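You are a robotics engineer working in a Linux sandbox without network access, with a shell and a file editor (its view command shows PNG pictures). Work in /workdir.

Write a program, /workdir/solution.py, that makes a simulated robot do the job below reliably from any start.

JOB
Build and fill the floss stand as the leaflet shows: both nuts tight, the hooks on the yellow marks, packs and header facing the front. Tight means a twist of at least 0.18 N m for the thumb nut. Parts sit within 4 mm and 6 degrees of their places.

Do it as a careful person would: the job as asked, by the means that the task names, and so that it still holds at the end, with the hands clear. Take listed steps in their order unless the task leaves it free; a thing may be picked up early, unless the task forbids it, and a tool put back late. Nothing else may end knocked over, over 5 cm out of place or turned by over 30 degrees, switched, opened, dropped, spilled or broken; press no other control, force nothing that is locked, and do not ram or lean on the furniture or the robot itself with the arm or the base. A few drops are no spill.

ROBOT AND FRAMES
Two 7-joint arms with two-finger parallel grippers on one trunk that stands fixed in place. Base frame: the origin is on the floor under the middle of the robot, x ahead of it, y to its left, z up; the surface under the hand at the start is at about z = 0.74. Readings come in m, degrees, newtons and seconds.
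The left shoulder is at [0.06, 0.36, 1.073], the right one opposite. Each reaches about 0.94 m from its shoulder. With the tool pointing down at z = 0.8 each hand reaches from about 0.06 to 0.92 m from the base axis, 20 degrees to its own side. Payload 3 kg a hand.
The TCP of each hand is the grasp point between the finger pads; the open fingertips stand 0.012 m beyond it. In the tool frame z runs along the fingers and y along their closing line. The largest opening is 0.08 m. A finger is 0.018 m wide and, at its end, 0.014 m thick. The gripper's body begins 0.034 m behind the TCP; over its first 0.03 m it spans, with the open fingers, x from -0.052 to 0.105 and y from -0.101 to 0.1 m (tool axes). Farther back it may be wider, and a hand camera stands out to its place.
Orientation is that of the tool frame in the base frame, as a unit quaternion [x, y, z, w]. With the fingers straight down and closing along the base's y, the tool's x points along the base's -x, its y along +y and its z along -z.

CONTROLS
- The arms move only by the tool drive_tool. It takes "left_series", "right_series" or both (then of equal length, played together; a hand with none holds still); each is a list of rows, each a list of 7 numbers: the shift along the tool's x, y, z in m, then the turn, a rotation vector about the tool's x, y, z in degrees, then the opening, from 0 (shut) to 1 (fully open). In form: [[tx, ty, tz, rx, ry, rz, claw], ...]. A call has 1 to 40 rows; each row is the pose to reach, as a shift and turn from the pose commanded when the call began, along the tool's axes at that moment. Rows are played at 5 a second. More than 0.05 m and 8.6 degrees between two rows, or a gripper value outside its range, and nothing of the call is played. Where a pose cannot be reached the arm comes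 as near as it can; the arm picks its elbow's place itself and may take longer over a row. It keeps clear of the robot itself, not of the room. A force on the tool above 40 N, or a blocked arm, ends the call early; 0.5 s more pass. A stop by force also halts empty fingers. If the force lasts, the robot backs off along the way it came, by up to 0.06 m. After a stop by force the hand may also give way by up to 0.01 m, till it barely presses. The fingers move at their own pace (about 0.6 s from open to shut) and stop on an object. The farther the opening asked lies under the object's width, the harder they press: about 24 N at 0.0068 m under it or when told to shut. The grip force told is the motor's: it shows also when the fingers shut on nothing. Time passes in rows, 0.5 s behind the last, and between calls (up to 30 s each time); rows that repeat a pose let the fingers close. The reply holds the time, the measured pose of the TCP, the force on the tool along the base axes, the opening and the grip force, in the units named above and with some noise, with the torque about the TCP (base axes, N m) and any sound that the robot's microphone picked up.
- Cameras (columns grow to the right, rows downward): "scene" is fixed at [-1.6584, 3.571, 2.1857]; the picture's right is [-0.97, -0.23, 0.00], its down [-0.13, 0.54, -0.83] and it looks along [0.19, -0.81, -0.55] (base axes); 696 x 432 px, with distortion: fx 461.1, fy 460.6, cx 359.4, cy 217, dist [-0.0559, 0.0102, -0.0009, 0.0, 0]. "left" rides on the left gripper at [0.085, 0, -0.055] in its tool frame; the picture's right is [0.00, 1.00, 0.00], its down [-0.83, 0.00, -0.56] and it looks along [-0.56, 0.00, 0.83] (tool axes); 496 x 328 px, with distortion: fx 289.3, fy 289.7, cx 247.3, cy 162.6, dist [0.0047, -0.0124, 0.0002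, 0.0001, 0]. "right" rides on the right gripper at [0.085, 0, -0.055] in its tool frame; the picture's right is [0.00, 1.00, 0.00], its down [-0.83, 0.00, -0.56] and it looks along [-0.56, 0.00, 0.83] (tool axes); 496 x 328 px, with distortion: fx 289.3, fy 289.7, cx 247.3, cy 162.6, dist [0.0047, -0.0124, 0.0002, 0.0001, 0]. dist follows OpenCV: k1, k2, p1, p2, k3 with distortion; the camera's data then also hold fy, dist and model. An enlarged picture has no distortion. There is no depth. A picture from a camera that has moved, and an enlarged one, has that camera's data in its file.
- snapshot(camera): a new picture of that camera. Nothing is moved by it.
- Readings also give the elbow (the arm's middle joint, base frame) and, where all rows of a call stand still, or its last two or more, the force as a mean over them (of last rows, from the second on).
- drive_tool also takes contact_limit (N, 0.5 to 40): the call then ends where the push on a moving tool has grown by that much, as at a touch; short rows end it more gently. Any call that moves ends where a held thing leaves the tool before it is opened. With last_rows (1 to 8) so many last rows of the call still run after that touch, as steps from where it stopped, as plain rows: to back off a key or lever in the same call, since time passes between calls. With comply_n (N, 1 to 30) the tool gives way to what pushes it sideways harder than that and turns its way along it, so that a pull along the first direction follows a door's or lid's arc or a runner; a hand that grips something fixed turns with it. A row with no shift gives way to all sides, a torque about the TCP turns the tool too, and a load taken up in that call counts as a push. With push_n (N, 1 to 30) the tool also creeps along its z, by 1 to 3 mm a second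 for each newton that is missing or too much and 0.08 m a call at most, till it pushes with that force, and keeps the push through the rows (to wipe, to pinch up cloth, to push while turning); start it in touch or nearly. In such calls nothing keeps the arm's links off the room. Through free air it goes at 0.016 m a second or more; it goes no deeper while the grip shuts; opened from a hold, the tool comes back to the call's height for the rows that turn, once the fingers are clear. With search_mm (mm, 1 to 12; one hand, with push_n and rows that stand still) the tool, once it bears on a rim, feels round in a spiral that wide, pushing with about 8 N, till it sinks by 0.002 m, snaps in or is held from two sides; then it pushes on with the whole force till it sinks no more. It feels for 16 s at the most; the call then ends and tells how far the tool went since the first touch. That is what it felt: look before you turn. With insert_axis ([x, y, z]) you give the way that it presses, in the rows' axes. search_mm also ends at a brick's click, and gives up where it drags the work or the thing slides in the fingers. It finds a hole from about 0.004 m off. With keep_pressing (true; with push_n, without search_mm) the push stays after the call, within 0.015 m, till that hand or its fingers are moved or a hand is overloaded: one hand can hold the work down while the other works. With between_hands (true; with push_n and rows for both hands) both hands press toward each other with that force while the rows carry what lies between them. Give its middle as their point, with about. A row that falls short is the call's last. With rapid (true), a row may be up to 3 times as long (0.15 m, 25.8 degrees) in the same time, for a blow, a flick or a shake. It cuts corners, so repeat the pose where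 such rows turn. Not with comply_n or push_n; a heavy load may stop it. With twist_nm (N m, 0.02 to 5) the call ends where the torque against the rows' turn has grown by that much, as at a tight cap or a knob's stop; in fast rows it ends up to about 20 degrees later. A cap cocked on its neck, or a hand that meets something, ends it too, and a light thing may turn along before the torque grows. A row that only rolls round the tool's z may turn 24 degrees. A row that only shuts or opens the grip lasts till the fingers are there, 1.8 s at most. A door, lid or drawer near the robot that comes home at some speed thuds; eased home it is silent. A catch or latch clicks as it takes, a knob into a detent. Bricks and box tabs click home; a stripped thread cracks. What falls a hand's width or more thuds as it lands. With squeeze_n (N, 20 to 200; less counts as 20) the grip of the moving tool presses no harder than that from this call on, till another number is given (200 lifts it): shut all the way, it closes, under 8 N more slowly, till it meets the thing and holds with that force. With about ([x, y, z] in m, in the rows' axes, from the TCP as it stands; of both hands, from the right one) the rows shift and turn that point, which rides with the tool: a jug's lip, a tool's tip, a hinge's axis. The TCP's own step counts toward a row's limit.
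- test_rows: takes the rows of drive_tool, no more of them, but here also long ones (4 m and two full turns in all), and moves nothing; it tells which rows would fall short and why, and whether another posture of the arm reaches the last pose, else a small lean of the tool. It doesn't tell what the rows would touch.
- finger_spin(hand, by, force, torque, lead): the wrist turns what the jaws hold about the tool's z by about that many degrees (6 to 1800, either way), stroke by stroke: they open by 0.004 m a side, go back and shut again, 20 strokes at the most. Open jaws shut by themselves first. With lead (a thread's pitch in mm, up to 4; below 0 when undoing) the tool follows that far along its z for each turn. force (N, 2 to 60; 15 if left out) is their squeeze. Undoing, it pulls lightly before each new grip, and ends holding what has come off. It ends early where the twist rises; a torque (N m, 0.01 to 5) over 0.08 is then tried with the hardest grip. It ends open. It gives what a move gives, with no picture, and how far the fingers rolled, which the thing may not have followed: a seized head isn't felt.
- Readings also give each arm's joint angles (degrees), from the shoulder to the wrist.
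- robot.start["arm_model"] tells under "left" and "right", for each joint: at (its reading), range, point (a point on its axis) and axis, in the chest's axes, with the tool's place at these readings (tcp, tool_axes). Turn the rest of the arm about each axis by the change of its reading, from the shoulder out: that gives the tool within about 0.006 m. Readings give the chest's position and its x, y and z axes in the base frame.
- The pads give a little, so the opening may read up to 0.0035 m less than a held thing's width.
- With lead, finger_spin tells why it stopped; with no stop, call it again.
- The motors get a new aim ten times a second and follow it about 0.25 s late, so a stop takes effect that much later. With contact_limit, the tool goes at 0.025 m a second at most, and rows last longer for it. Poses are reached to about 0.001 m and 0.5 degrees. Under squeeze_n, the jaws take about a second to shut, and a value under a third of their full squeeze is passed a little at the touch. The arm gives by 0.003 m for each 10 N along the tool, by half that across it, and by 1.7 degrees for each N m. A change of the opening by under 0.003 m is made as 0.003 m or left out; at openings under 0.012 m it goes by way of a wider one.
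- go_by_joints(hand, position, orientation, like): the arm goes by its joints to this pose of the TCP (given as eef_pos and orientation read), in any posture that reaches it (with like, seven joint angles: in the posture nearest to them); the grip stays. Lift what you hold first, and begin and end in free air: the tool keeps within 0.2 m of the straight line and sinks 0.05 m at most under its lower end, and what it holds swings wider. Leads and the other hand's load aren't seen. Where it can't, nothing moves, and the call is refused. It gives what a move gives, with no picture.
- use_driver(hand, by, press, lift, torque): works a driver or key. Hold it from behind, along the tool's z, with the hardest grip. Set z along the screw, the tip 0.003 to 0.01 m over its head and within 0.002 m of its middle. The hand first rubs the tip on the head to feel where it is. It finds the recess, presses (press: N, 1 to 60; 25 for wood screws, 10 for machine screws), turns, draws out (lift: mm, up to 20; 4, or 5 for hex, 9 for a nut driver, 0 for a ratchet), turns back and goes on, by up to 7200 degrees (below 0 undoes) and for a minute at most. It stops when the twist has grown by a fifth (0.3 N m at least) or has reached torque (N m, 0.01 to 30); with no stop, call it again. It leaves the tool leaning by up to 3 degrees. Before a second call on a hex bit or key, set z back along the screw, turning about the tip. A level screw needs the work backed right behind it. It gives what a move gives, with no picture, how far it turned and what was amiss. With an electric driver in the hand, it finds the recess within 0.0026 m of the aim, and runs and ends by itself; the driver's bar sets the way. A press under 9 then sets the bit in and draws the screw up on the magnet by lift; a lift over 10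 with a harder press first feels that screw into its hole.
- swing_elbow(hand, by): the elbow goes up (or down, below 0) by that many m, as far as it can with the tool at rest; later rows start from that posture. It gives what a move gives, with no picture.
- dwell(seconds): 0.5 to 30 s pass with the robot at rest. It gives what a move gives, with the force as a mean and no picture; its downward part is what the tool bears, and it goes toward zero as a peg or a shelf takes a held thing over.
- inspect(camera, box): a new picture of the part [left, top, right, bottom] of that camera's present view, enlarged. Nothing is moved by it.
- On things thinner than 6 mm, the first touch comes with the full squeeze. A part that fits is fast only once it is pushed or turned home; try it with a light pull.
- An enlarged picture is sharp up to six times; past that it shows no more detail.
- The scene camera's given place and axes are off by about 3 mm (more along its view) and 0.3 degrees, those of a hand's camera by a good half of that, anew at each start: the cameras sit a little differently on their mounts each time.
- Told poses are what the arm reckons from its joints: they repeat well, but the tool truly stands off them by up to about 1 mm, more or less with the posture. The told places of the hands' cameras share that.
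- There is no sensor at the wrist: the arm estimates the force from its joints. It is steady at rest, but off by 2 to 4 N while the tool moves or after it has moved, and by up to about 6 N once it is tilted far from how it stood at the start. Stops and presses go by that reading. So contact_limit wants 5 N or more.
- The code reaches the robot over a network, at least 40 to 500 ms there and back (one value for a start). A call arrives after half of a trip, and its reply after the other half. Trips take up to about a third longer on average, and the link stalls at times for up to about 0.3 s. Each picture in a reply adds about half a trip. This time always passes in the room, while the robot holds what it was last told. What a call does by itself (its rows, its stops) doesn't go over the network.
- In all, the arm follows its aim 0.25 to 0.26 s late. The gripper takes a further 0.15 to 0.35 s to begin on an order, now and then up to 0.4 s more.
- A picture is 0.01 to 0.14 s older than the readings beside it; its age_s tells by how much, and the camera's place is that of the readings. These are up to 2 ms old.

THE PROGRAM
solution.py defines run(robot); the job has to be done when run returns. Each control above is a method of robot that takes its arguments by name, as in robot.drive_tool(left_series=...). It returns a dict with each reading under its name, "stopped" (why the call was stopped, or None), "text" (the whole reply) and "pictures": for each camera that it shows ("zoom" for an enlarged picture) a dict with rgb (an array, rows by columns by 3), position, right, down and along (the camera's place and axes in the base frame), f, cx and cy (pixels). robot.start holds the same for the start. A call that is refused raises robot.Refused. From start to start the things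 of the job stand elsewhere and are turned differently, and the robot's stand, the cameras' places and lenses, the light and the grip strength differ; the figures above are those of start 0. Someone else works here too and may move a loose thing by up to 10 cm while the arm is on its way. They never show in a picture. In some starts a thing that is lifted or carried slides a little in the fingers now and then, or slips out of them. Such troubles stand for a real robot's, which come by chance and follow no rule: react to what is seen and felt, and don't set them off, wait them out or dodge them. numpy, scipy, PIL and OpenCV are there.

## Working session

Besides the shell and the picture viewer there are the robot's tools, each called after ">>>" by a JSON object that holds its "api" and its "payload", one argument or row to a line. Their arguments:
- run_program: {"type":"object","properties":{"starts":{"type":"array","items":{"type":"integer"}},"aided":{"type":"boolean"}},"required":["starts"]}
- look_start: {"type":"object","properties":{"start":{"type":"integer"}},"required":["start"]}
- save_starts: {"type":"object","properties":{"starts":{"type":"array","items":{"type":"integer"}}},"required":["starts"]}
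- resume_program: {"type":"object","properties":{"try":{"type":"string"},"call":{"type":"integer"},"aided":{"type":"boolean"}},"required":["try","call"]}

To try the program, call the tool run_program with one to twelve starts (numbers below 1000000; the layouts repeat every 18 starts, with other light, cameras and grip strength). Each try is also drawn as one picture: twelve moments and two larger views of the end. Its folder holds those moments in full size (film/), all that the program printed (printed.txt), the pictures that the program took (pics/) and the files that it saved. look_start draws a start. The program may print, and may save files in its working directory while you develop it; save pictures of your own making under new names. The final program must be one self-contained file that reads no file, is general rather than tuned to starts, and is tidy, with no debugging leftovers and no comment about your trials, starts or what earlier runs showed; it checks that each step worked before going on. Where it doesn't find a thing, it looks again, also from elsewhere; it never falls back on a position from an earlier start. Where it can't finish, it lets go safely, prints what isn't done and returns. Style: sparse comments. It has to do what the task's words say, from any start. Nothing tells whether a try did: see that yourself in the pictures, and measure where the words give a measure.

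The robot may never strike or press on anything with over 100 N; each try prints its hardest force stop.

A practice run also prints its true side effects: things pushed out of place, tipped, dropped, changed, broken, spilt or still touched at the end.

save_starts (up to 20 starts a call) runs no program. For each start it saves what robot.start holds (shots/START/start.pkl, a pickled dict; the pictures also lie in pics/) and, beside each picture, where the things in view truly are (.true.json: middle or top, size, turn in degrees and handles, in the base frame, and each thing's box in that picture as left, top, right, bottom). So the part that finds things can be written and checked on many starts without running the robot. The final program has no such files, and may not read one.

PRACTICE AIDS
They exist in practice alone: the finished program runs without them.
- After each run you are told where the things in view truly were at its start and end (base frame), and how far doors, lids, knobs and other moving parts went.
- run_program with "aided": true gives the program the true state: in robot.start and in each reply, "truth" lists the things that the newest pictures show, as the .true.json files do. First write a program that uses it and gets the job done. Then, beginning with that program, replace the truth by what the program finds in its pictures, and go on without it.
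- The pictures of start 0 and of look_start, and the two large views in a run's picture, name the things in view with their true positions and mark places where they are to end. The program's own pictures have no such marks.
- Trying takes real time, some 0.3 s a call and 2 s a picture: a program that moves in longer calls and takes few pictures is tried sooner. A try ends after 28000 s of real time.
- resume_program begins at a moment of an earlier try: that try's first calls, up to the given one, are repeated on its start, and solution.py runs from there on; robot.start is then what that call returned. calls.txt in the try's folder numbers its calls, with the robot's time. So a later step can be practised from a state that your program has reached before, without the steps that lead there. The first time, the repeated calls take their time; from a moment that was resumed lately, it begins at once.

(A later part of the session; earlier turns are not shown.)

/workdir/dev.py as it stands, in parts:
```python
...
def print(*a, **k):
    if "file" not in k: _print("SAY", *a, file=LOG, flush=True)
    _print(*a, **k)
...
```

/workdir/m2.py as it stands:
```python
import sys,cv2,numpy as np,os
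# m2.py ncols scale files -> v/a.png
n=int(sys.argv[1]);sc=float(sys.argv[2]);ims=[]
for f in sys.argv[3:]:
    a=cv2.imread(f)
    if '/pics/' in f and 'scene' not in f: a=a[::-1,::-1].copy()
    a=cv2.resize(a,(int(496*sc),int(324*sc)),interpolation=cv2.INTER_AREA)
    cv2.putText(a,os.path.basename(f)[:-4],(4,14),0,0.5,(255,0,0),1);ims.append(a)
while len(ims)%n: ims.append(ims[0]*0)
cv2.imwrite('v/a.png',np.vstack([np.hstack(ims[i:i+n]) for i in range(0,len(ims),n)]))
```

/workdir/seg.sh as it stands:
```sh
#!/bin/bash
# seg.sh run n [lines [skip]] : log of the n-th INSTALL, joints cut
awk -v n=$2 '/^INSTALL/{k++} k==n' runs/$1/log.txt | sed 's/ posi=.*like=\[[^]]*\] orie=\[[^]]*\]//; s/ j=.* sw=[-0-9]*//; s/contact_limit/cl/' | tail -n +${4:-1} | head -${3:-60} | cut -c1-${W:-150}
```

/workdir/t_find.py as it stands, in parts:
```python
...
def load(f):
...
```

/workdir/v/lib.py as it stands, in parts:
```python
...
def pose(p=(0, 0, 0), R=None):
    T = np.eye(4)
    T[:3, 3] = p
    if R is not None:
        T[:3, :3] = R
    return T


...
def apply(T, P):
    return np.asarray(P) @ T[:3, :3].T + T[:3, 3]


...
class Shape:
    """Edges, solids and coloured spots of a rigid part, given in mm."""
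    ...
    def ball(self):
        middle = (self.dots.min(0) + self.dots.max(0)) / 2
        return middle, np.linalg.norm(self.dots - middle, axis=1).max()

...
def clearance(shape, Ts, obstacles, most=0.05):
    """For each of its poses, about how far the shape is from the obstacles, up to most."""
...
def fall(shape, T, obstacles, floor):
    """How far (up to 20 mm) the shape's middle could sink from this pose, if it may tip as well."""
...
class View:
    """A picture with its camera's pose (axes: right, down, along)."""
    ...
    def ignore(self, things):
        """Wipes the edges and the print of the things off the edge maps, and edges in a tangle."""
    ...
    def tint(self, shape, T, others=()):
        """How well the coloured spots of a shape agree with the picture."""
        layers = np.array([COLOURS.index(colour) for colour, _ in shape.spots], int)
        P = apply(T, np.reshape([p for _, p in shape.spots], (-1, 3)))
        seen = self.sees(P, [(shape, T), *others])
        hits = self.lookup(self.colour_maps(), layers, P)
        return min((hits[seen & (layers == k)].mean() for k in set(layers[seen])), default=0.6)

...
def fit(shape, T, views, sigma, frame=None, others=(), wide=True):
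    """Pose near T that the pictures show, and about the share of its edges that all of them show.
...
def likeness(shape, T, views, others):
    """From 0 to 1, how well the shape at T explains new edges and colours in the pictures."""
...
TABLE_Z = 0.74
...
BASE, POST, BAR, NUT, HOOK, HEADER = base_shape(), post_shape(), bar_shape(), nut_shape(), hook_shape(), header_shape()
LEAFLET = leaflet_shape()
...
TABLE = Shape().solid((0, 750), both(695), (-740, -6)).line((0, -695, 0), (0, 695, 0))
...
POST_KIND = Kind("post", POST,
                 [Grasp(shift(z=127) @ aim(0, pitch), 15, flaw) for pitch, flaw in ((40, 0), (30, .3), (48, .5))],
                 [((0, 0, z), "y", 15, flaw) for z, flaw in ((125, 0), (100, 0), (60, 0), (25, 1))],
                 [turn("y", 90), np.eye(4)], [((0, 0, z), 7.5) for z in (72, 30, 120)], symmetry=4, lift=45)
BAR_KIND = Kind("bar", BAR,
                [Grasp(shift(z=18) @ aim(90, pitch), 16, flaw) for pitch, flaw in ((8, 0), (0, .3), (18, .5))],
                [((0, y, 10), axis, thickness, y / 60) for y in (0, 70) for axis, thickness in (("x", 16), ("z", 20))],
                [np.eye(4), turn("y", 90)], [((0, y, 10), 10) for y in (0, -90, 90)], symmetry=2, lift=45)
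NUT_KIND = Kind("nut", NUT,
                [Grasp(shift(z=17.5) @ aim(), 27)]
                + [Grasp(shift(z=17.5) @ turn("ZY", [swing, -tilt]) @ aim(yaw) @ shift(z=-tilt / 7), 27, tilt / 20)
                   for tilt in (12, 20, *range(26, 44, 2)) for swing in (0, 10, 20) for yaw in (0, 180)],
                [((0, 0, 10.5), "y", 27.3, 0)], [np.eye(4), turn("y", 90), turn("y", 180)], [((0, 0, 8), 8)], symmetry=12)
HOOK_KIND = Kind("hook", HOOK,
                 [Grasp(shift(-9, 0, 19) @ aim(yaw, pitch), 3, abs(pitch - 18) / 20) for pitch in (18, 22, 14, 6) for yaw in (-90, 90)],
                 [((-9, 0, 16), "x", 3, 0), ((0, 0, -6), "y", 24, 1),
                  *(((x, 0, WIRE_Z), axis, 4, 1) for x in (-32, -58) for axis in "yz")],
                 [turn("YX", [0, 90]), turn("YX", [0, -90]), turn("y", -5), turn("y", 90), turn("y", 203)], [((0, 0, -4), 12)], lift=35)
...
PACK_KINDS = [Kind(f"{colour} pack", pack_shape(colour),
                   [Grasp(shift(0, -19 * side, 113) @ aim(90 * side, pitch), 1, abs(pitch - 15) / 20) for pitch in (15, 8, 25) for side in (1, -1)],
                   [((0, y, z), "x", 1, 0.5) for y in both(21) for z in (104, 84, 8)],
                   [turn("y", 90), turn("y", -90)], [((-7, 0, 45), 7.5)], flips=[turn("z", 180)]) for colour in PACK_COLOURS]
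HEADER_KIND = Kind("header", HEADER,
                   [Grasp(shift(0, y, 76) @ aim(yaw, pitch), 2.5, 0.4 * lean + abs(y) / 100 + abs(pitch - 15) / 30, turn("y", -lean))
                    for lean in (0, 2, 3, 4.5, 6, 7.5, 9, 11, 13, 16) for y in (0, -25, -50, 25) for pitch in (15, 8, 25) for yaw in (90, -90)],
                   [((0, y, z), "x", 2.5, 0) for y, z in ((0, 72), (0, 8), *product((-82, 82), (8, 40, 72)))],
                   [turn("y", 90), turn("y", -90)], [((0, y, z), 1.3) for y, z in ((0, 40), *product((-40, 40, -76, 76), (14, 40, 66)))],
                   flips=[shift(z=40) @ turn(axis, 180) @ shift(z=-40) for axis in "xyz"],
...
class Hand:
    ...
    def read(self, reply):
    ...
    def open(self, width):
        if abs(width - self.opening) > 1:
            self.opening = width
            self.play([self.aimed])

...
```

>>> {"api": "run_program", "payload": {
  "starts": [208,209,210,211,212,213,214,215,216,217,221,225]
}}

```text
start 208: the program ran to its end; ended at 1088 s after 429 calls; force stops 0; side effects: none; picture: runs/039_start208/film.png
truly, at the start (base frame, m): stand post middle [0.843, 0.21, 0.831], turned -91.0 degrees; stand post middle [0.842, 0.144, 0.831], turned -91.0 degrees; cross bar middle [0.592, -0.016, 0.759], turned -98.0 degrees; display hook middle [0.644, 0.327, 0.78], turned -79.0 degrees; display hook middle [0.656, 0.266, 0.78], turned -79.0 degrees; display hook middle [0.667, 0.205, 0.78], turned -79.0 degrees; mint floss pack middle [0.717, -0.293, 0.8], turned -67.0 degrees; waxed floss pack middle [0.748, -0.367, 0.8], turned -67.0 degrees; berry floss pack middle [0.686, -0.219, 0.8], turned -67.0 degrees; header card middle [0.889, -0.241, 0.784], turned -64.0 degrees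; thumb nut middle [0.78, 0.286, 0.748], turned -111.0 degrees; thumb nut middle [0.859, 0.304, 0.748], turned -73.0 degrees; hook holder middle [0.682, 0.27, 0.76], turned -79.0 degrees; pack holder middle [0.724, -0.29, 0.75], turned -67.0 degrees; stand base middle [0.725, 0.0, 0.764], turned -90.0 degrees
truly, at the end (base frame, m): stand post middle [0.765, 0.125, 0.833], turned 179.0 degrees; stand post middle [0.765, -0.125, 0.833], turned -91.0 degrees; cross bar middle [0.764, 0.0, 0.907], turned -90.0 degrees; display hook middle [0.726, 0.075, 0.909], turned -90.0 degrees; display hook middle [0.726, 0.0, 0.909], turned -90.0 degrees; display hook middle [0.726, -0.075, 0.909], turned -90.0 degrees; mint floss pack middle [0.72, 0.075, 0.848], turned -90.0 degrees; waxed floss pack middle [0.72, 0.0, 0.848], turned -90.0 degrees; berry floss pack middle [0.72, -0.075, 0.848], turned -91.0 degrees; header card middle [0.764, 0.0, 0.952], turned -90.0 degrees; thumb nut middle [0.765, 0.125, 0.916], turned -50.0 degrees; thumb nut middle [0.765, -0.125, 0.916], turned 145.0 degrees; pack holder middle [0.723, -0.291, 0.75], turned -67.0 degrees; hook holder middle [0.681, 0.27, 0.76], turned -80.0 degrees
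Trying again: the bar slipped out of the fingers
The stand is built and filled.

start 209: the program ran to its end; ended at 1278 s after 480 calls; force stops 0; side effects: none; picture: runs/039_start209/film.png
truly, at the start (base frame, m): stand post middle [0.846, 0.23, 0.831], turned -84.0 degrees; stand post middle [0.852, 0.164, 0.831], turned -84.0 degrees; cross bar middle [0.618, 0.044, 0.759], turned -85.0 degrees; display hook middle [0.626, 0.359, 0.78], turned -59.0 degrees; display hook middle [0.658, 0.306, 0.78], turned -59.0 degrees; display hook middle [0.69, 0.252, 0.78], turned -59.0 degrees; mint floss pack middle [0.606, -0.305, 0.8], turned -82.0 degrees; waxed floss pack middle [0.616, -0.384, 0.8], turned -82.0 degrees; berry floss pack middle [0.595, -0.225, 0.8], turned -82.0 degrees; header card middle [0.857, -0.34, 0.784], turned -123.0 degrees; thumb nut middle [0.872, 0.407, 0.748], turned -114.0 degrees; thumb nut middle [0.915, 0.358, 0.748], turned -86.0 degrees; hook holder middle [0.681, 0.319, 0.76], turned -59.0 degrees; pack holder middle [0.613, -0.304, 0.75], turned -82.0 degrees; post block middle [0.849, 0.197, 0.758], turned -84.0 degrees; stand base middle [0.725, 0.0, 0.764], turned -90.0 degrees
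truly, at the end (base frame, m): stand post middle [0.765, 0.125, 0.833], turned 179.0 degrees; stand post middle [0.765, -0.125, 0.833], turned -91.0 degrees; cross bar middle [0.765, 0.0, 0.907], turned -90.0 degrees; display hook middle [0.727, 0.075, 0.909], turned -90.0 degrees; display hook middle [0.727, 0.0, 0.909], turned -90.0 degrees; display hook middle [0.727, -0.075, 0.909], turned -90.0 degrees; mint floss pack middle [0.72, 0.075, 0.848], turned -90.0 degrees; waxed floss pack middle [0.719, 0.0, 0.848], turned -90.0 degrees; berry floss pack middle [0.719, -0.075, 0.848], turned -90.0 degrees; header card middle [0.765, 0.001, 0.952], turned -90.0 degrees; thumb nut middle [0.765, 0.125, 0.916], turned 131.0 degrees; thumb nut middle [0.765, -0.125, 0.916], turned -156.0 degrees; hook holder middle [0.681, 0.319, 0.76], turned -59.0 degrees; pack holder middle [0.612, -0.304, 0.75], turned -79.0 degrees; header holder middle [0.857, -0.34, 0.75], turned -123.0 degrees
Trying again: the nut did not go in
Trying again: the nut slipped out of the fingers
The stand is built and filled.

start 210: the program ran to its end; ended at 1173 s after 408 calls; force stops 0; side effects: none; picture: runs/039_start210/film.png
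truly, at the start (base frame, m): stand post middle [0.859, 0.258, 0.831], turned -84.0 degrees; stand post middle [0.866, 0.193, 0.831], turned -84.0 degrees; cross bar middle [0.573, -0.025, 0.759], turned -90.0 degrees; display hook middle [0.608, 0.312, 0.78], turned -60.0 degrees; display hook middle [0.639, 0.258, 0.78], turned -60.0 degrees; display hook middle [0.67, 0.205, 0.78], turned -60.0 degrees; mint floss pack middle [0.656, -0.331, 0.8], turned -110.0 degrees; waxed floss pack middle [0.629, -0.406, 0.8], turned -110.0 degrees; berry floss pack middle [0.683, -0.255, 0.8], turned -110.0 degrees; header card middle [0.785, -0.287, 0.784], turned -87.0 degrees; thumb nut middle [0.857, 0.422, 0.748], turned -108.0 degrees; thumb nut middle [0.775, 0.281, 0.748], turned -56.0 degrees; hook holder middle [0.662, 0.272, 0.76], turned -60.0 degrees; post block middle [0.863, 0.225, 0.758], turned -84.0 degrees; pack holder middle [0.664, -0.333, 0.75], turned -110.0 degrees; stand base middle [0.725, 0.0, 0.764], turned -90.0 degrees
truly, at the end (base frame, m): stand post middle [0.765, 0.125, 0.833], turned 179.0 degrees; stand post middle [0.765, -0.125, 0.833], turned -91.0 degrees; cross bar middle [0.765, 0.0, 0.907], turned -90.0 degrees; display hook middle [0.727, 0.075, 0.909], turned -90.0 degrees; display hook middle [0.727, 0.0, 0.909], turned -90.0 degrees; display hook middle [0.727, -0.076, 0.909], turned -90.0 degrees; mint floss pack middle [0.72, 0.075, 0.848], turned -89.0 degrees; waxed floss pack middle [0.719, -0.001, 0.848], turned -90.0 degrees; berry floss pack middle [0.72, -0.076, 0.848], turned -90.0 degrees; header card middle [0.767, 0.0, 0.952], turned -90.0 degrees; thumb nut middle [0.765, -0.125, 0.916], turned 114.0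 degrees; thumb nut middle [0.765, 0.125, 0.916], turned 11.0 degrees; pack holder middle [0.663, -0.333, 0.75], turned -109.0 degrees; hook holder middle [0.662, 0.271, 0.76], turned -60.0 degrees; header holder middle [0.785, -0.287, 0.75], turned -87.0 degrees
The stand is built and filled.

start 211: the program ran to its end; ended at 3627 s after 945 calls; force stops 0; side effects: none; picture: runs/039_start211/film.png
truly, at the start (base frame, m): stand post middle [0.91, 0.219, 0.831], turned -113.0 degrees; stand post middle [0.884, 0.158, 0.831], turned -113.0 degrees; cross bar middle [0.571, -0.031, 0.759], turned -93.0 degrees; display hook middle [0.627, 0.369, 0.78], turned -80.0 degrees; display hook middle [0.637, 0.308, 0.78], turned -80.0 degrees; display hook middle [0.648, 0.247, 0.78], turned -80.0 degrees; mint floss pack middle [0.65, -0.291, 0.8], turned -80.0 degrees; waxed floss pack middle [0.665, -0.37, 0.8], turned -80.0 degrees; berry floss pack middle [0.636, -0.213, 0.8], turned -80.0 degrees; header card middle [0.786, -0.289, 0.784], turned -107.0 degrees; thumb nut middle [0.857, 0.305, 0.748], turned -81.0 degrees; thumb nut middle [0.748, 0.275, 0.748], turned -110.0 degrees; pack holder middle [0.658, -0.29, 0.75], turned -80.0 degrees; header holder middle [0.786, -0.289, 0.75], turned -107.0 degrees; hook holder middle [0.664, 0.313, 0.76], turned -80.0 degrees; stand base middle [0.725, 0.0, 0.764], turned -90.0 degrees
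truly, at the end (base frame, m): stand post middle [0.765, 0.125, 0.833], turned 179.0 degrees; stand post middle [0.765, -0.125, 0.833], turned -91.0 degrees; cross bar middle [0.764, 0.0, 0.907], turned -90.0 degrees; display hook middle [0.726, 0.075, 0.909], turned -90.0 degrees; display hook middle [0.726, 0.001, 0.909], turned -90.0 degrees; display hook middle [0.726, -0.075, 0.909], turned -90.0 degrees; mint floss pack middle [0.719, 0.075, 0.848], turned -90.0 degrees; waxed floss pack middle [0.719, 0.0, 0.848], turned -90.0 degrees; berry floss pack middle [0.718, -0.075, 0.848], turned -90.0 degrees; header card middle [0.764, -0.001, 0.952], turned -90.0 degrees; thumb nut middle [0.765, -0.125, 0.916], turned 135.0 degrees; thumb nut middle [0.765, 0.125, 0.916], turned -40.0 degrees; hook holder middle [0.664, 0.313, 0.76], turned -80.0 degrees; pack holder middle [0.657, -0.29, 0.75], turned -80.0 degrees; header holder middle [0.786, -0.289, 0.75], turned -106.0 degrees
Trying again: the pink pack slipped out of the fingers
Trying again: the pink pack is not to be found
Trying again: the pink pack is not to be found
Trying again: the pink pack is not to be found
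Trying again: the pink pack is not to be found
Trying again: the pink pack slipped out of the fingers
The stand is built and filled.

start 212: the program ran to its end; ended at 1054 s after 425 calls; force stops 0; side effects: none; picture: runs/039_start212/film.png
truly, at the start (base frame, m): stand post middle [0.865, 0.169, 0.831], turned -87.0 degrees; stand post middle [0.869, 0.103, 0.831], turned -87.0 degrees; cross bar middle [0.575, 0.028, 0.759], turned -85.0 degrees; display hook middle [0.58, 0.348, 0.78], turned -75.0 degrees; display hook middle [0.596, 0.288, 0.78], turned -75.0 degrees; display hook middle [0.612, 0.228, 0.78], turned -75.0 degrees; mint floss pack middle [0.649, -0.35, 0.8], turned -115.0 degrees; waxed floss pack middle [0.615, -0.422, 0.8], turned -115.0 degrees; berry floss pack middle [0.684, -0.277, 0.8], turned -115.0 degrees; header card middle [0.848, -0.273, 0.784], turned -81.0 degrees; thumb nut middle [0.755, 0.359, 0.748], turned -118.0 degrees; thumb nut middle [0.838, 0.357, 0.748], turned -120.0 degrees; hook holder middle [0.622, 0.295, 0.76], turned -75.0 degrees; pack holder middle [0.657, -0.353, 0.75], turned -115.0 degrees; stand base middle [0.725, 0.0, 0.764], turned -90.0 degrees; post block middle [0.867, 0.136, 0.758], turned -87.0 degrees
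truly, at the end (base frame, m): stand post middle [0.765, 0.125, 0.833], turned 179.0 degrees; stand post middle [0.765, -0.125, 0.833], turned -91.0 degrees; cross bar middle [0.765, 0.0, 0.907], turned -90.0 degrees; display hook middle [0.727, 0.075, 0.909], turned -90.0 degrees; display hook middle [0.727, -0.001, 0.909], turned -90.0 degrees; display hook middle [0.727, -0.075, 0.909], turned -90.0 degrees; mint floss pack middle [0.72, 0.075, 0.848], turned -90.0 degrees; waxed floss pack middle [0.72, -0.001, 0.848], turned -90.0 degrees; berry floss pack middle [0.72, -0.075, 0.848], turned -90.0 degrees; header card middle [0.763, 0.0, 0.952], turned -90.0 degrees; thumb nut middle [0.765, 0.125, 0.916], turned -144.0 degrees; thumb nut middle [0.765, -0.125, 0.916], turned 64.0 degrees; pack holder middle [0.655, -0.352, 0.75], turned -115.0 degrees; hook holder middle [0.62, 0.295, 0.76], turned -75.0 degrees; header holder middle [0.849, -0.272, 0.75], turned -81.0 degrees
The stand is built and filled.

start 213: the program ran to its end; ended at 1042 s after 410 calls; force stops 0; side effects: none; picture: runs/039_start213/film.png
truly, at the start (base frame, m): stand post middle [0.901, 0.199, 0.831], turned -103.0 degrees; stand post middle [0.886, 0.135, 0.831], turned -103.0 degrees; cross bar middle [0.604, -0.104, 0.759], turned -85.0 degrees; display hook middle [0.632, 0.381, 0.78], turned -64.0 degrees; display hook middle [0.659, 0.325, 0.78], turned -64.0 degrees; display hook middle [0.686, 0.269, 0.78], turned -64.0 degrees; mint floss pack middle [0.674, -0.304, 0.8], turned -85.0 degrees; waxed floss pack middle [0.682, -0.383, 0.8], turned -85.0 degrees; berry floss pack middle [0.667, -0.224, 0.8], turned -85.0 degrees;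 header card middle [0.861, -0.297, 0.784], turned -111.0 degrees; thumb nut middle [0.819, 0.287, 0.748], turned -109.0 degrees; pack holder middle [0.682, -0.303, 0.75], turned -85.0 degrees; hook holder middle [0.683, 0.336, 0.76], turned -64.0 degrees; stand base middle [0.725, 0.0, 0.764], turned -90.0 degrees; header holder middle [0.861, -0.297, 0.75], turned -111.0 degrees
truly, at the end (base frame, m): stand post middle [0.765, 0.125, 0.833], turned 180.0 degrees; stand post middle [0.765, -0.125, 0.833], turned -91.0 degrees; cross bar middle [0.765, 0.0, 0.907], turned -90.0 degrees; display hook middle [0.726, 0.075, 0.909], turned -90.0 degrees; display hook middle [0.726, 0.0, 0.909], turned -90.0 degrees; display hook middle [0.726, -0.076, 0.909], turned -90.0 degrees; mint floss pack middle [0.719, 0.075, 0.848], turned -89.0 degrees; waxed floss pack middle [0.719, 0.0, 0.848], turned -90.0 degrees; berry floss pack middle [0.719, -0.076, 0.848], turned -90.0 degrees; header card middle [0.763, 0.0, 0.952], turned -90.0 degrees; thumb nut middle [0.765, -0.125, 0.916], turned 143.0 degrees; thumb nut middle [0.765, 0.125, 0.916], turned -172.0 degrees; hook holder middle [0.683, 0.336, 0.76], turned -65.0 degrees; pack holder middle [0.679, -0.303, 0.75], turned -83.0 degrees; header holder middle [0.861, -0.297, 0.75], turned -111.0 degrees
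The stand is built and filled.

start 214: the program ran to its end; ended at 1029 s after 418 calls; force stops 0; side effects: none; picture: runs/039_start214/film.png
truly, at the start (base frame, m): stand post middle [0.85, 0.251, 0.831], turned -95.0 degrees; stand post middle [0.844, 0.185, 0.831], turned -95.0 degrees; cross bar middle [0.621, 0.008, 0.759], turned -94.0 degrees; display hook middle [0.692, 0.345, 0.78], turned -107.0 degrees; display hook middle [0.674, 0.286, 0.78], turned -107.0 degrees; display hook middle [0.656, 0.227, 0.78], turned -107.0 degrees; mint floss pack middle [0.648, -0.298, 0.8], turned -105.0 degrees; waxed floss pack middle [0.628, -0.376, 0.8], turned -105.0 degrees; berry floss pack middle [0.668, -0.221, 0.8], turned -105.0 degrees; header card middle [0.84, -0.185, 0.784], turned -87.0 degrees; thumb nut middle [0.855, 0.361, 0.748], turned -64.0 degrees; thumb nut middle [0.787, 0.405, 0.748], turned -92.0 degrees; hook holder middle [0.699, 0.278, 0.76], turned -107.0 degrees; pack holder middle [0.656, -0.3, 0.75], turned -105.0 degrees; post block middle [0.847, 0.218, 0.758], turned -95.0 degrees; stand base middle [0.725, 0.0, 0.764], turned -90.0 degrees
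truly, at the end (base frame, m): stand post middle [0.765, 0.125, 0.833], turned 179.0 degrees; stand post middle [0.765, -0.125, 0.833], turned -92.0 degrees; cross bar middle [0.765, 0.0, 0.907], turned -90.0 degrees; display hook middle [0.727, 0.075, 0.909], turned -90.0 degrees; display hook middle [0.727, 0.001, 0.909], turned -90.0 degrees; display hook middle [0.727, -0.074, 0.909], turned -90.0 degrees; mint floss pack middle [0.72, 0.075, 0.848], turned -91.0 degrees; waxed floss pack middle [0.72, 0.0, 0.848], turned -90.0 degrees; berry floss pack middle [0.72, -0.074, 0.848], turned -90.0 degrees; header card middle [0.763, 0.0, 0.952], turned -90.0 degrees; thumb nut middle [0.765, -0.125, 0.916], turned 156.0 degrees; thumb nut middle [0.765, 0.125, 0.916], turned -173.0 degrees; pack holder middle [0.654, -0.3, 0.75], turned -103.0 degrees; hook holder middle [0.698, 0.278, 0.76], turned -107.0 degrees
The stand is built and filled.

start 215: the program ran to its end; ended at 1066 s after 413 calls; force stops 0; side effects: none; picture: runs/039_start215/film.png
truly, at the start (base frame, m): stand post middle [0.845, 0.167, 0.831], turned -62.0 degrees; stand post middle [0.876, 0.108, 0.831], turned -62.0 degrees; cross bar middle [0.617, -0.029, 0.759], turned -94.0 degrees; display hook middle [0.619, 0.327, 0.78], turned -79.0 degrees; display hook middle [0.631, 0.266, 0.78], turned -79.0 degrees; display hook middle [0.643, 0.206, 0.78], turned -79.0 degrees; mint floss pack middle [0.631, -0.329, 0.8], turned -106.0 degrees; waxed floss pack middle [0.608, -0.406, 0.8], turned -106.0 degrees; berry floss pack middle [0.653, -0.252, 0.8], turned -106.0 degrees; header card middle [0.838, -0.347, 0.784], turned -108.0 degrees; thumb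 nut middle [0.803, 0.421, 0.748], turned -68.0 degrees; thumb nut middle [0.858, 0.35, 0.748], turned -103.0 degrees; hook holder middle [0.657, 0.271, 0.76], turned -79.0 degrees; pack holder middle [0.638, -0.331, 0.75], turned -106.0 degrees; stand base middle [0.725, 0.0, 0.764], turned -90.0 degrees; post block middle [0.861, 0.138, 0.758], turned -62.0 degrees
truly, at the end (base frame, m): stand post middle [0.765, 0.125, 0.833], turned -91.0 degrees; stand post middle [0.765, -0.125, 0.833], turned -91.0 degrees; cross bar middle [0.765, 0.0, 0.907], turned -90.0 degrees; display hook middle [0.727, 0.076, 0.909], turned -90.0 degrees; display hook middle [0.727, 0.0, 0.909], turned -90.0 degrees; display hook middle [0.727, -0.075, 0.909], turned -90.0 degrees; mint floss pack middle [0.719, 0.075, 0.848], turned -90.0 degrees; waxed floss pack middle [0.719, 0.0, 0.848], turned -90.0 degrees; berry floss pack middle [0.72, -0.075, 0.848], turned -90.0 degrees; header card middle [0.766, -0.001, 0.952], turned -90.0 degrees; thumb nut middle [0.765, 0.125, 0.916], turned -120.0 degrees; thumb nut middle [0.765, -0.125, 0.916], turned 83.0 degrees; pack holder middle [0.635, -0.33, 0.75], turned -106.0 degrees; hook holder middle [0.656, 0.271, 0.76], turned -79.0 degrees; header holder middle [0.838, -0.347, 0.75], turned -108.0 degrees
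The stand is built and filled.

start 216: the program ran to its end; ended at 1125 s after 418 calls; force stops 0; side effects: none; picture: runs/039_start216/film.png
truly, at the start (base frame, m): stand post middle [0.855, 0.17, 0.831], turned -97.0 degrees; stand post middle [0.846, 0.105, 0.831], turned -97.0 degrees; cross bar middle [0.562, -0.005, 0.759], turned -89.0 degrees; display hook middle [0.642, 0.352, 0.78], turned -114.0 degrees; display hook middle [0.616, 0.296, 0.78], turned -114.0 degrees; display hook middle [0.59, 0.239, 0.78], turned -114.0 degrees; mint floss pack middle [0.65, -0.321, 0.8], turned -121.0 degrees; waxed floss pack middle [0.609, -0.39, 0.8], turned -121.0 degrees; berry floss pack middle [0.691, -0.252, 0.8], turned -121.0 degrees; header card middle [0.84, -0.264, 0.784], turned -90.0 degrees; thumb nut middle [0.752, 0.23, 0.748], turned -121.0 degrees; thumb nut middle [0.832, 0.354, 0.748], turned -110.0 degrees; hook holder middle [0.64, 0.285, 0.76], turned -114.0 degrees; pack holder middle [0.657, -0.325, 0.75], turned -121.0 degrees; stand base middle [0.725, 0.0, 0.764], turned -90.0 degrees
truly, at the end (base frame, m): stand post middle [0.765, 0.125, 0.834], turned 179.0 degrees; stand post middle [0.765, -0.125, 0.834], turned -91.0 degrees; cross bar middle [0.765, 0.0, 0.907], turned -90.0 degrees; display hook middle [0.726, 0.075, 0.909], turned -90.0 degrees; display hook middle [0.726, 0.001, 0.909], turned -90.0 degrees; display hook middle [0.726, -0.074, 0.909], turned -90.0 degrees; mint floss pack middle [0.719, 0.075, 0.848], turned -90.0 degrees; waxed floss pack middle [0.72, 0.001, 0.848], turned -90.0 degrees; berry floss pack middle [0.719, -0.074, 0.848], turned -91.0 degrees; header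 card middle [0.762, 0.001, 0.952], turned -90.0 degrees; thumb nut middle [0.764, 0.125, 0.916], turned -137.0 degrees; thumb nut middle [0.764, -0.125, 0.916], turned 82.0 degrees; pack holder middle [0.656, -0.325, 0.75], turned -120.0 degrees; hook holder middle [0.64, 0.285, 0.76], turned -114.0 degrees; header holder middle [0.84, -0.264, 0.75], turned -90.0 degrees
The stand is built and filled.

start 217: the program ran to its end; ended at 1066 s after 423 calls; force stops 0; side effects: none; picture: runs/039_start217/film.png
truly, at the start (base frame, m): stand post middle [0.833, 0.29, 0.831], turned -78.0 degrees; stand post middle [0.847, 0.225, 0.831], turned -78.0 degrees; cross bar middle [0.582, -0.051, 0.759], turned -88.0 degrees; display hook middle [0.648, 0.394, 0.78], turned -88.0 degrees; display hook middle [0.65, 0.332, 0.78], turned -88.0 degrees; display hook middle [0.653, 0.27, 0.78], turned -88.0 degrees; mint floss pack middle [0.724, -0.321, 0.8], turned -87.0 degrees; waxed floss pack middle [0.729, -0.401, 0.8], turned -87.0 degrees; berry floss pack middle [0.72, -0.241, 0.8], turned -87.0 degrees; header card middle [0.867, -0.192, 0.784], turned -83.0 degrees; thumb nut middle [0.938, 0.316, 0.748], turned -64.0 degrees; thumb nut middle [0.823, 0.41, 0.748], turned -91.0 degrees; hook holder middle [0.677, 0.333, 0.76], turned -88.0 degrees; pack holder middle [0.732, -0.321, 0.75], turned -87.0 degrees; post block middle [0.84, 0.257, 0.758], turned -78.0 degrees
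truly, at the end (base frame, m): stand post middle [0.765, 0.125, 0.833], turned -91.0 degrees; stand post middle [0.765, -0.125, 0.833], turned -92.0 degrees; cross bar middle [0.765, 0.0, 0.907], turned -90.0 degrees; display hook middle [0.727, 0.076, 0.909], turned -90.0 degrees; display hook middle [0.727, -0.001, 0.909], turned -90.0 degrees; display hook middle [0.727, -0.075, 0.909], turned -90.0 degrees; mint floss pack middle [0.719, 0.076, 0.848], turned -90.0 degrees; waxed floss pack middle [0.719, -0.001, 0.848], turned -90.0 degrees; berry floss pack middle [0.721, -0.075, 0.848], turned -90.0 degrees; header card middle [0.765, 0.0, 0.952], turned -90.0 degrees; thumb nut middle [0.765, -0.125, 0.916], turned -23.0 degrees; thumb nut middle [0.765, 0.125, 0.916], turned -141.0 degrees; hook holder middle [0.677, 0.333, 0.76], turned -87.0 degrees; pack holder middle [0.731, -0.321, 0.75], turned -87.0 degrees; post block middle [0.84, 0.258, 0.758], turned -77.0 degrees
The stand is built and filled.

start 221: the program ran to its end; ended at 9480 s after 1742 calls; force stops 0; side effects: none; picture: runs/039_start221/film.png
truly, at the start (base frame, m): stand post middle [0.837, 0.286, 0.831], turned -101.0 degrees; stand post middle [0.824, 0.221, 0.831], turned -101.0 degrees; cross bar middle [0.612, 0.065, 0.759], turned -95.0 degrees; display hook middle [0.69, 0.332, 0.78], turned -82.0 degrees; display hook middle [0.698, 0.27, 0.78], turned -82.0 degrees; display hook middle [0.706, 0.209, 0.78], turned -82.0 degrees; mint floss pack middle [0.719, -0.348, 0.8], turned -102.0 degrees; waxed floss pack middle [0.702, -0.426, 0.8], turned -102.0 degrees; berry floss pack middle [0.736, -0.27, 0.8], turned -102.0 degrees;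 header card middle [0.901, -0.251, 0.784], turned -95.0 degrees; thumb nut middle [0.739, 0.417, 0.748], turned -91.0 degrees; thumb nut middle [0.843, 0.38, 0.748], turned -119.0 degrees; pack holder middle [0.727, -0.35, 0.75], turned -102.0 degrees; hook holder middle [0.724, 0.274, 0.76], turned -82.0 degrees; header holder middle [0.901, -0.251, 0.75], turned -95.0 degrees; stand base middle [0.725, 0.0, 0.764], turned -90.0 degrees
truly, at the end (base frame, m): stand post middle [0.765, 0.125, 0.834], turned 180.0 degrees; stand post middle [0.764, -0.125, 0.834], turned -90.0 degrees; cross bar middle [0.764, 0.0, 0.907], turned -90.0 degrees; display hook middle [0.726, 0.075, 0.909], turned -90.0 degrees; display hook middle [0.726, 0.0, 0.909], turned -90.0 degrees; display hook middle [0.726, -0.076, 0.909], turned -90.0 degrees; mint floss pack middle [0.719, 0.075, 0.848], turned -90.0 degrees; waxed floss pack middle [0.718, 0.0, 0.848], turned -90.0 degrees; berry floss pack middle [0.717, -0.076, 0.848], turned -90.0 degrees; header card middle [0.873, -0.068, 0.741], turned -118.0 degrees; thumb nut middle [0.764, 0.125, 0.916], turned -109.0 degrees; thumb nut middle [0.764, -0.125, 0.916], turned 99.0 degrees; pack holder middle [0.725, -0.347, 0.75], turned -102.0 degrees; hook holder middle [0.724, 0.274, 0.76], turned -82.0 degrees; post block middle [0.83, 0.254, 0.758], turned -101.0 degrees
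Trying again: the nut is not where it was
Trying again: the hook slipped out of the fingers
Trying again: the header slipped out of the fingers
Trying again: the header cannot be reached
Trying again: the header cannot be reached
Trying again: the header cannot be reached
Trying again: the header cannot be reached
Trying again: the header cannot be reached
Trying again: the right hand's fingertips felt nothing
Trying again: the header is not to be found
Trying again: the header is not to be found
Trying again: the header is not to be found
Trying again: the header is not to be found
Trying again: the header is not to be found
Trying again: the header is not to be found
Trying again: the header is not to be found
Trying again: the header is not to be found
Trying again: the header is not to be found
Trying again: the header is not to be found
Trying again: the header is not to be found
Trying again: the header is not to be found
Trying again: the header is not to be found
Stopped: the header could not be put in place. Not done: header

start 225: the program ran to its end; ended at 1047 s after 425 calls; force stops 0; side effects: none; picture: runs/039_start225/film.png
truly, at the start (base frame, m): stand post middle [0.833, 0.264, 0.831], turned -89.0 degrees; stand post middle [0.835, 0.198, 0.831], turned -89.0 degrees; cross bar middle [0.583, -0.07, 0.759], turned -90.0 degrees; display hook middle [0.638, 0.378, 0.78], turned -104.0 degrees; display hook middle [0.622, 0.318, 0.78], turned -104.0 degrees; display hook middle [0.607, 0.258, 0.78], turned -104.0 degrees; mint floss pack middle [0.737, -0.343, 0.8], turned -87.0 degrees; waxed floss pack middle [0.74, -0.423, 0.8], turned -87.0 degrees; berry floss pack middle [0.733, -0.264, 0.8], turned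 -87.0 degrees; header card middle [0.869, -0.31, 0.784], turned -88.0 degrees; thumb nut middle [0.864, 0.419, 0.748], turned -126.0 degrees; thumb nut middle [0.74, 0.421, 0.748], turned -126.0 degrees; pack holder middle [0.745, -0.343, 0.75], turned -87.0 degrees; hook holder middle [0.648, 0.311, 0.76], turned -104.0 degrees; stand base middle [0.725, 0.0, 0.764], turned -90.0 degrees; header holder middle [0.869, -0.31, 0.75], turned -88.0 degrees
truly, at the end (base frame, m): stand post middle [0.765, 0.125, 0.833], turned 179.0 degrees; stand post middle [0.765, -0.125, 0.833], turned -92.0 degrees; cross bar middle [0.765, 0.0, 0.907], turned -90.0 degrees; display hook middle [0.726, 0.075, 0.909], turned -90.0 degrees; display hook middle [0.726, -0.001, 0.909], turned -90.0 degrees; display hook middle [0.726, -0.075, 0.909], turned -90.0 degrees; mint floss pack middle [0.719, 0.075, 0.848], turned -90.0 degrees; waxed floss pack middle [0.719, -0.001, 0.848], turned -90.0 degrees; berry floss pack middle [0.719, -0.075, 0.848], turned -90.0 degrees; header card middle [0.765, -0.002, 0.952], turned -90.0 degrees; thumb nut middle [0.765, -0.125, 0.916], turned 32.0 degrees; thumb nut middle [0.765, 0.125, 0.916], turned 155.0 degrees; pack holder middle [0.744, -0.343, 0.75], turned -88.0 degrees; hook holder middle [0.648, 0.311, 0.76], turned -104.0 degrees; header holder middle [0.855, -0.314, 0.75], turned -89.0 degrees; post block middle [0.834, 0.231, 0.758], turned -89.0 degrees
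The stand is built and filled.
```

```bash
cd /workdir; grep -E "^(SAY|PLAN|SEEK|DRAG|INSTALL)" runs/039_start221/log.txt | awk '/INSTALL header/{k=1} k' | grep -v "^SAY Trying again: the header \(cannot\|is not\)" | cut -c1-110 | head -24; W=110 ./seg.sh 039_start221 12 8 14; echo; grep -E "^(SAY|PLAN|SEEK|DRAG|INSTALL)" runs/039_start211/log.txt | awk '/INSTALL pink/{k=1} /INSTALL header/{k=0} k' | cut -c1-110 | head -24
```

```text
INSTALL header from call 407
PLAN header right cost 6.3 at [  0. -50.  76.] z [ 0.    0.26 -0.97] t=2.5 relay None 1s
SAY Trying again: the header slipped out of the fingers
SEEK header from 812 -131 916 ranks 5-6 at 815 -180 753 up 1.0 -0.1 0.0 None
PLAN header none
DRAG right tilt 20 by 22 39
SEEK header from 838 -141 753 ranks 7-8 at 828 -159 746 up 1.0 -0.0 0.1 None
PLAN header none
DRAG right tilt 20 by 37 65
SEEK header from 866 -94 746 ranks 9-10 at 864 -95 741 up 1.0 -0.0 -0.0 None
PLAN header none
DRAG right tilt 35 by 8 29
SEEK header from 872 -66 741 ranks 11-12 at 872 -67 741 up 1.0 -0.0 0.0 None
PLAN header none
SEEK header from 872 -67 741 ranks 13-16 at 872 -68 742 up 1.0 0.0 -0.0 None
PLAN header none
SEEK header from 872 -68 742 ranks 17-39 at 872 -68 742 up 1.0 -0.0 0.0 None
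PLAN header none
SEEK header from 872 -68 742 ranks 40-62 at 872 -68 742 up 1.0 -0.0 0.0 None
PLAN header none
SEEK header from 872 -68 742 ranks 63-84 at 872 -68 742 up 1.0 -0.0 0.0 None
PLAN header none
SEEK header from 872 -68 742 ranks 85-100 at 863 -80 750 up 1.0 0.1 0.0 None
PLAN header none
#418 dr r1  886.5 -299.3 819.2 F=3 3 2 w=2.8 
#419 dr r7 cont=30 883.2 -299.5 849.3 F=2 2 -1 w=3.2 
#420 dr r7  855.8 -297.1 850.9 F=1 3 -0 w=3.2 
#421 dr r16  809.7 -181.6 951.9 F=1 2 1 w=0.0 STOP row 9 (right hand): the held thing left the tool; the comma
SAY Trying again: the header slipped out of the fingers
#422 dr r1  809.6 -181.5 951.8 F=1 2 2 w=17.8 
#423 dr r10 cont=15 809.4 -194.9 1000.7 F=1 1 1 w=17.8 
#424 dr r13  761.9 -249.4 1048.9 F=1 2 -1 w=17.8 

INSTALL pink pack from call 290
PLAN pink pack left cost 0.6 at [  0.  19. 113.] z [ 0.   -0.26 -0.97] t=1 relay None 0s
SAY Trying again: the pink pack slipped out of the fingers
SEEK pink pack from 636 -212 830 ranks 1-22 NONE None
SAY Trying again: the pink pack is not to be found
SEEK pink pack from 636 -212 830 ranks 23-44 NONE None
SAY Trying again: the pink pack is not to be found
SEEK pink pack from 636 -212 830 ranks 45-66 NONE None
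SAY Trying again: the pink pack is not to be found
SEEK pink pack from 636 -212 830 ranks 67-89 NONE None
SAY Trying again: the pink pack is not to be found
SEEK pink pack from 636 -212 830 ranks 90-112 at 636 -221 806 up 0.0 0.3 1.0 None
PLAN pink pack left cost 5.2 at [  0.  19. 113.] z [ 0.   -0.42 -0.91] t=1 relay None 0s
SAY Trying again: the pink pack slipped out of the fingers
SEEK pink pack from 662 -76 866 ranks 113-114 at 586 26 748 up 1.0 0.0 -0.0 None
PLAN pink pack none
DRAG left tilt 0 by -42 0
SEEK pink pack from 544 26 748 ranks 115-116 at 543 26 748 up 1.0 0.0 -0.0 None
PLAN pink pack right cost 1.8 at [  0. -19. 113.] z [ 0.    0.26 -0.97] t=1 relay None 0s
INSTALL green pack from call 842
PLAN green pack right cost 0.8 at [  0. -19. 113.] z [ 0.    0.26 -0.97] t=1 relay None 0s
INSTALL blue pack from call 872
PLAN blue pack right cost 0.6 at [  0. -19. 113.] z [ 0.    0.26 -0.97] t=1 relay None 0s
```

```bash
cd /workdir; python3 m2.py 3 0.7 runs/039_start221/rank05_0.jpg runs/039_start221/rank07_0.jpg runs/039_start221/rank11_0.jpg runs/039_start211/rank01_0.jpg runs/039_start211/rank02_0.jpg runs/039_start211/rank03_1.jpg; grep -E "^   rank" runs/039_start211/log.txt | sed -n '1,6p' | cut -c1-150;  grep -E "^   rank" runs/039_start211/log.txt | awk '{s=substr($5,2); if (s>0.38) print $1,$5,$7,$8,$9,$11,$12,$13}' | head -12
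```

```text
   rank1 pink pack 2s [0.42 at 636 -220 806 up 0.0 0.3 0.9] [0.25 at 687 -49 751 up 1.0 0.2 0.1] [0.21 at 668 -182 762 up -0.9 0.1 0.3]
   rank2 pink pack 0s [0.39 at 636 -220 807 up 0.1 0.3 1.0]
   rank3 pink pack 2s [0.20 at 701 -110 757 up -1.0 -0.2 -0.0] [0.18 at 682 -178 780 up -0.9 0.5 -0.0] [0.17 at 630 -217 801 up -0.1 0.3 1.0]
   rank4 pink pack 3s [0.21 at 792 -235 749 up -1.0 0.0 0.1] [0.20 at 775 -229 754 up -1.0 -0.2 0.0] [0.19 at 671 -220 770 up -1.0 -0.2 0.0]
   rank5 pink pack 2s [0.29 at 680 -205 769 up -0.9 0.1 -0.3] [0.18 at 545 -361 756 up 1.0 0.2 -0.0] [0.17 at 683 -202 760 up -0.9 -0.1 0.3]
   rank6 pink pack 0s [0.25 at 680 -204 766 up -0.9 0.1 -0.3]
rank1 [0.42 636 -220 806 0.0 0.3 0.9]
rank2 [0.39 636 -220 807 0.1 0.3 1.0]
rank14 [0.39 636 -220 806 0.1 0.3 0.9]
rank16 [0.40 637 -220 806 0.1 0.3 1.0]
rank20 [0.41 635 -220 807 0.0 0.3 1.0]
rank24 [0.40 635 -221 806 0.0 0.3 1.0]
rank37 [0.42 635 -220 806 0.0 0.3 0.9]
rank39 [0.42 684 -223 770 -1.0 -0.3 -0.1]
rank40 [0.40 636 -220 806 0.1 0.3 1.0]
rank41 [0.39 636 -216 804 0.0 0.2 1.0]
rank42 [0.43 636 -220 807 0.0 0.3 1.0]
rank43 [0.43 633 -215 799 0.1 0.1 1.0]
```

View /workdir/v/a.png

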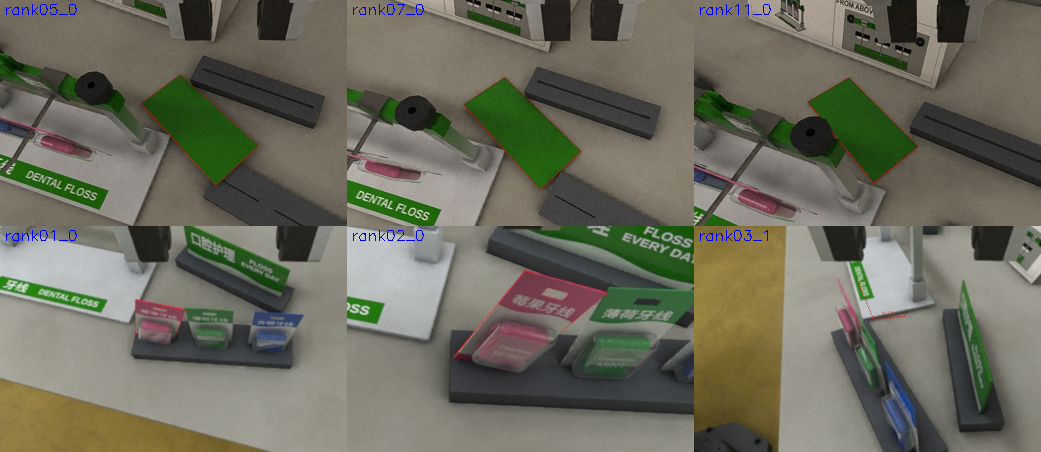

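```bash
cd /workdir
cat > v/t3.py <<'E'
import pickle,types,sys,time
exec(open('v/lib.py').read())
def sh(d,mask):
    s=Shape();s.__dict__.update(d);s.printed=mask and any(len(d['edges'])==len(p.edges) and np.allclose(d['edges'],p.edges) for p in (HEADER,LEAFLET,PACK_KINDS[0].shape));return s
K={k.name:k for k in (POST_KIND,BAR_KIND,NUT_KIND,HOOK_KIND,HEADER_KIND,*PACK_KINDS)}
for f in sys.argv[1:]:
    name,poses,vs,others,r=pickle.load(open(f'runs/{f}.pkl','rb'));out=[];s=K[name].shape
    for mask in (False,True):
        oth=[(sh(s_,mask),T) for s_,T in others]
        views=[View(p,T,[(sh(s_,False),B) for s_,B in b]) for p,T,b in vs]
        for v in views: v.ignore([*oth,(TABLE,pose((.53,0,.74)))])
        T,q=fit(s,r[0][1],views,(4,4,5,8,8,5),pose(apply(r[0][1],s.ball[0])),oth)
        t=np.mean([v.tint(s,T,oth) for v in views]);l=likeness(s,T,views,oth)
        depth=-min(clearance(s,[T],oth)[0],apply(T,s.dots)[:,2].min()-TABLE_Z)
        out.append(f'q{q:.2f} like{l:.2f} tint{t:.2f} sc{np.sqrt(q*l):.2f}')
    print(f[4:],name,f'{r[0][0]:.2f}',*out,f'depth{depth*1000:.0f} fall{fall(s,T,oth,TABLE_Z)*1000:.0f}',sep=' | ')
E
python3 v/t3.py 039_start211/rank{01,02,14,16,39,113,114} 039_start221/rank{05,06,12,15,16,100} 036_start205/rank{02,04,06} 036_start199/rank{02,108}
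```

```text
start211/rank01 | pink pack | 0.42 | q0.96 like0.38 tint0.78 sc0.61 | q0.93 like0.42 tint0.83 sc0.63 | depth8 fall0
start211/rank02 | pink pack | 0.39 | q0.79 like0.49 tint0.92 sc0.63 | q0.84 like0.50 tint0.93 sc0.65 | depth9 fall6
start211/rank14 | pink pack | 0.39 | q0.85 like0.43 tint0.85 sc0.61 | q0.87 like0.40 tint0.77 sc0.59 | depth10 fall14
start211/rank16 | pink pack | 0.40 | q0.80 like0.48 tint0.86 sc0.62 | q0.81 like0.50 tint0.93 sc0.64 | depth9 fall0
start211/rank39 | pink pack | 0.42 | q0.69 like0.28 tint0.73 sc0.44 | q0.60 like0.28 tint0.67 sc0.41 | depth1 fall2
start211/rank113 | pink pack | 0.85 | q1.00 like0.72 tint1.00 sc0.85 | q1.00 like0.72 tint1.00 sc0.85 | depth-0 fall0
start211/rank114 | pink pack | 0.88 | q0.99 like0.79 tint1.00 sc0.88 | q0.99 like0.79 tint1.00 sc0.88 | depth-1 fall0
start221/rank05 | header | 0.76 | q0.98 like0.58 tint1.00 sc0.75 | q0.98 like0.58 tint1.00 sc0.75 | depth1 fall0
start221/rank06 | header | 0.71 | q0.82 like0.62 tint1.00 sc0.71 | q0.82 like0.62 tint1.00 sc0.71 | depth0 fall0
start221/rank12 | header | 0.78 | q0.97 like0.64 tint0.98 sc0.78 | q0.97 like0.64 tint0.98 sc0.78 | depth0 fall0
start221/rank15 | header | 0.74 | q0.91 like0.59 tint1.00 sc0.73 | q0.91 like0.59 tint1.00 sc0.73 | depth1 fall0
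start221/rank16 | header | 0.85 | q1.00 like0.71 tint1.00 sc0.85 | q1.00 like0.71 tint1.00 sc0.85 | depth0 fall0
start221/rank100 | header | 0.75 | q0.96 like0.59 tint1.00 sc0.75 | q0.96 like0.59 tint1.00 sc0.75 | depth-0 fall0
start205/rank02 | green pack | 0.89 | q1.00 like0.79 tint1.00 sc0.89 | q1.00 like0.79 tint1.00 sc0.89 | depth1 fall0
start205/rank04 | green pack | 0.81 | q0.89 like0.73 tint1.00 sc0.81 | q0.89 like0.73 tint1.00 sc0.81 | depth0 fall2
start205/rank06 | green pack | 0.85 | q0.99 like0.73 tint1.00 sc0.85 | q0.99 like0.73 tint1.00 sc0.85 | depth-0 fall0
start199/rank02 | post | 0.56 | q0.92 like0.31 tint0.60 sc0.53 | q0.91 like0.07 tint0.60 sc0.25 | depth1 fall2
start199/rank108 | post | 0.59 | q0.94 like0.39 tint0.60 sc0.60 | q0.94 like0.39 tint0.60 sc0.60 | depth4 fall0
```

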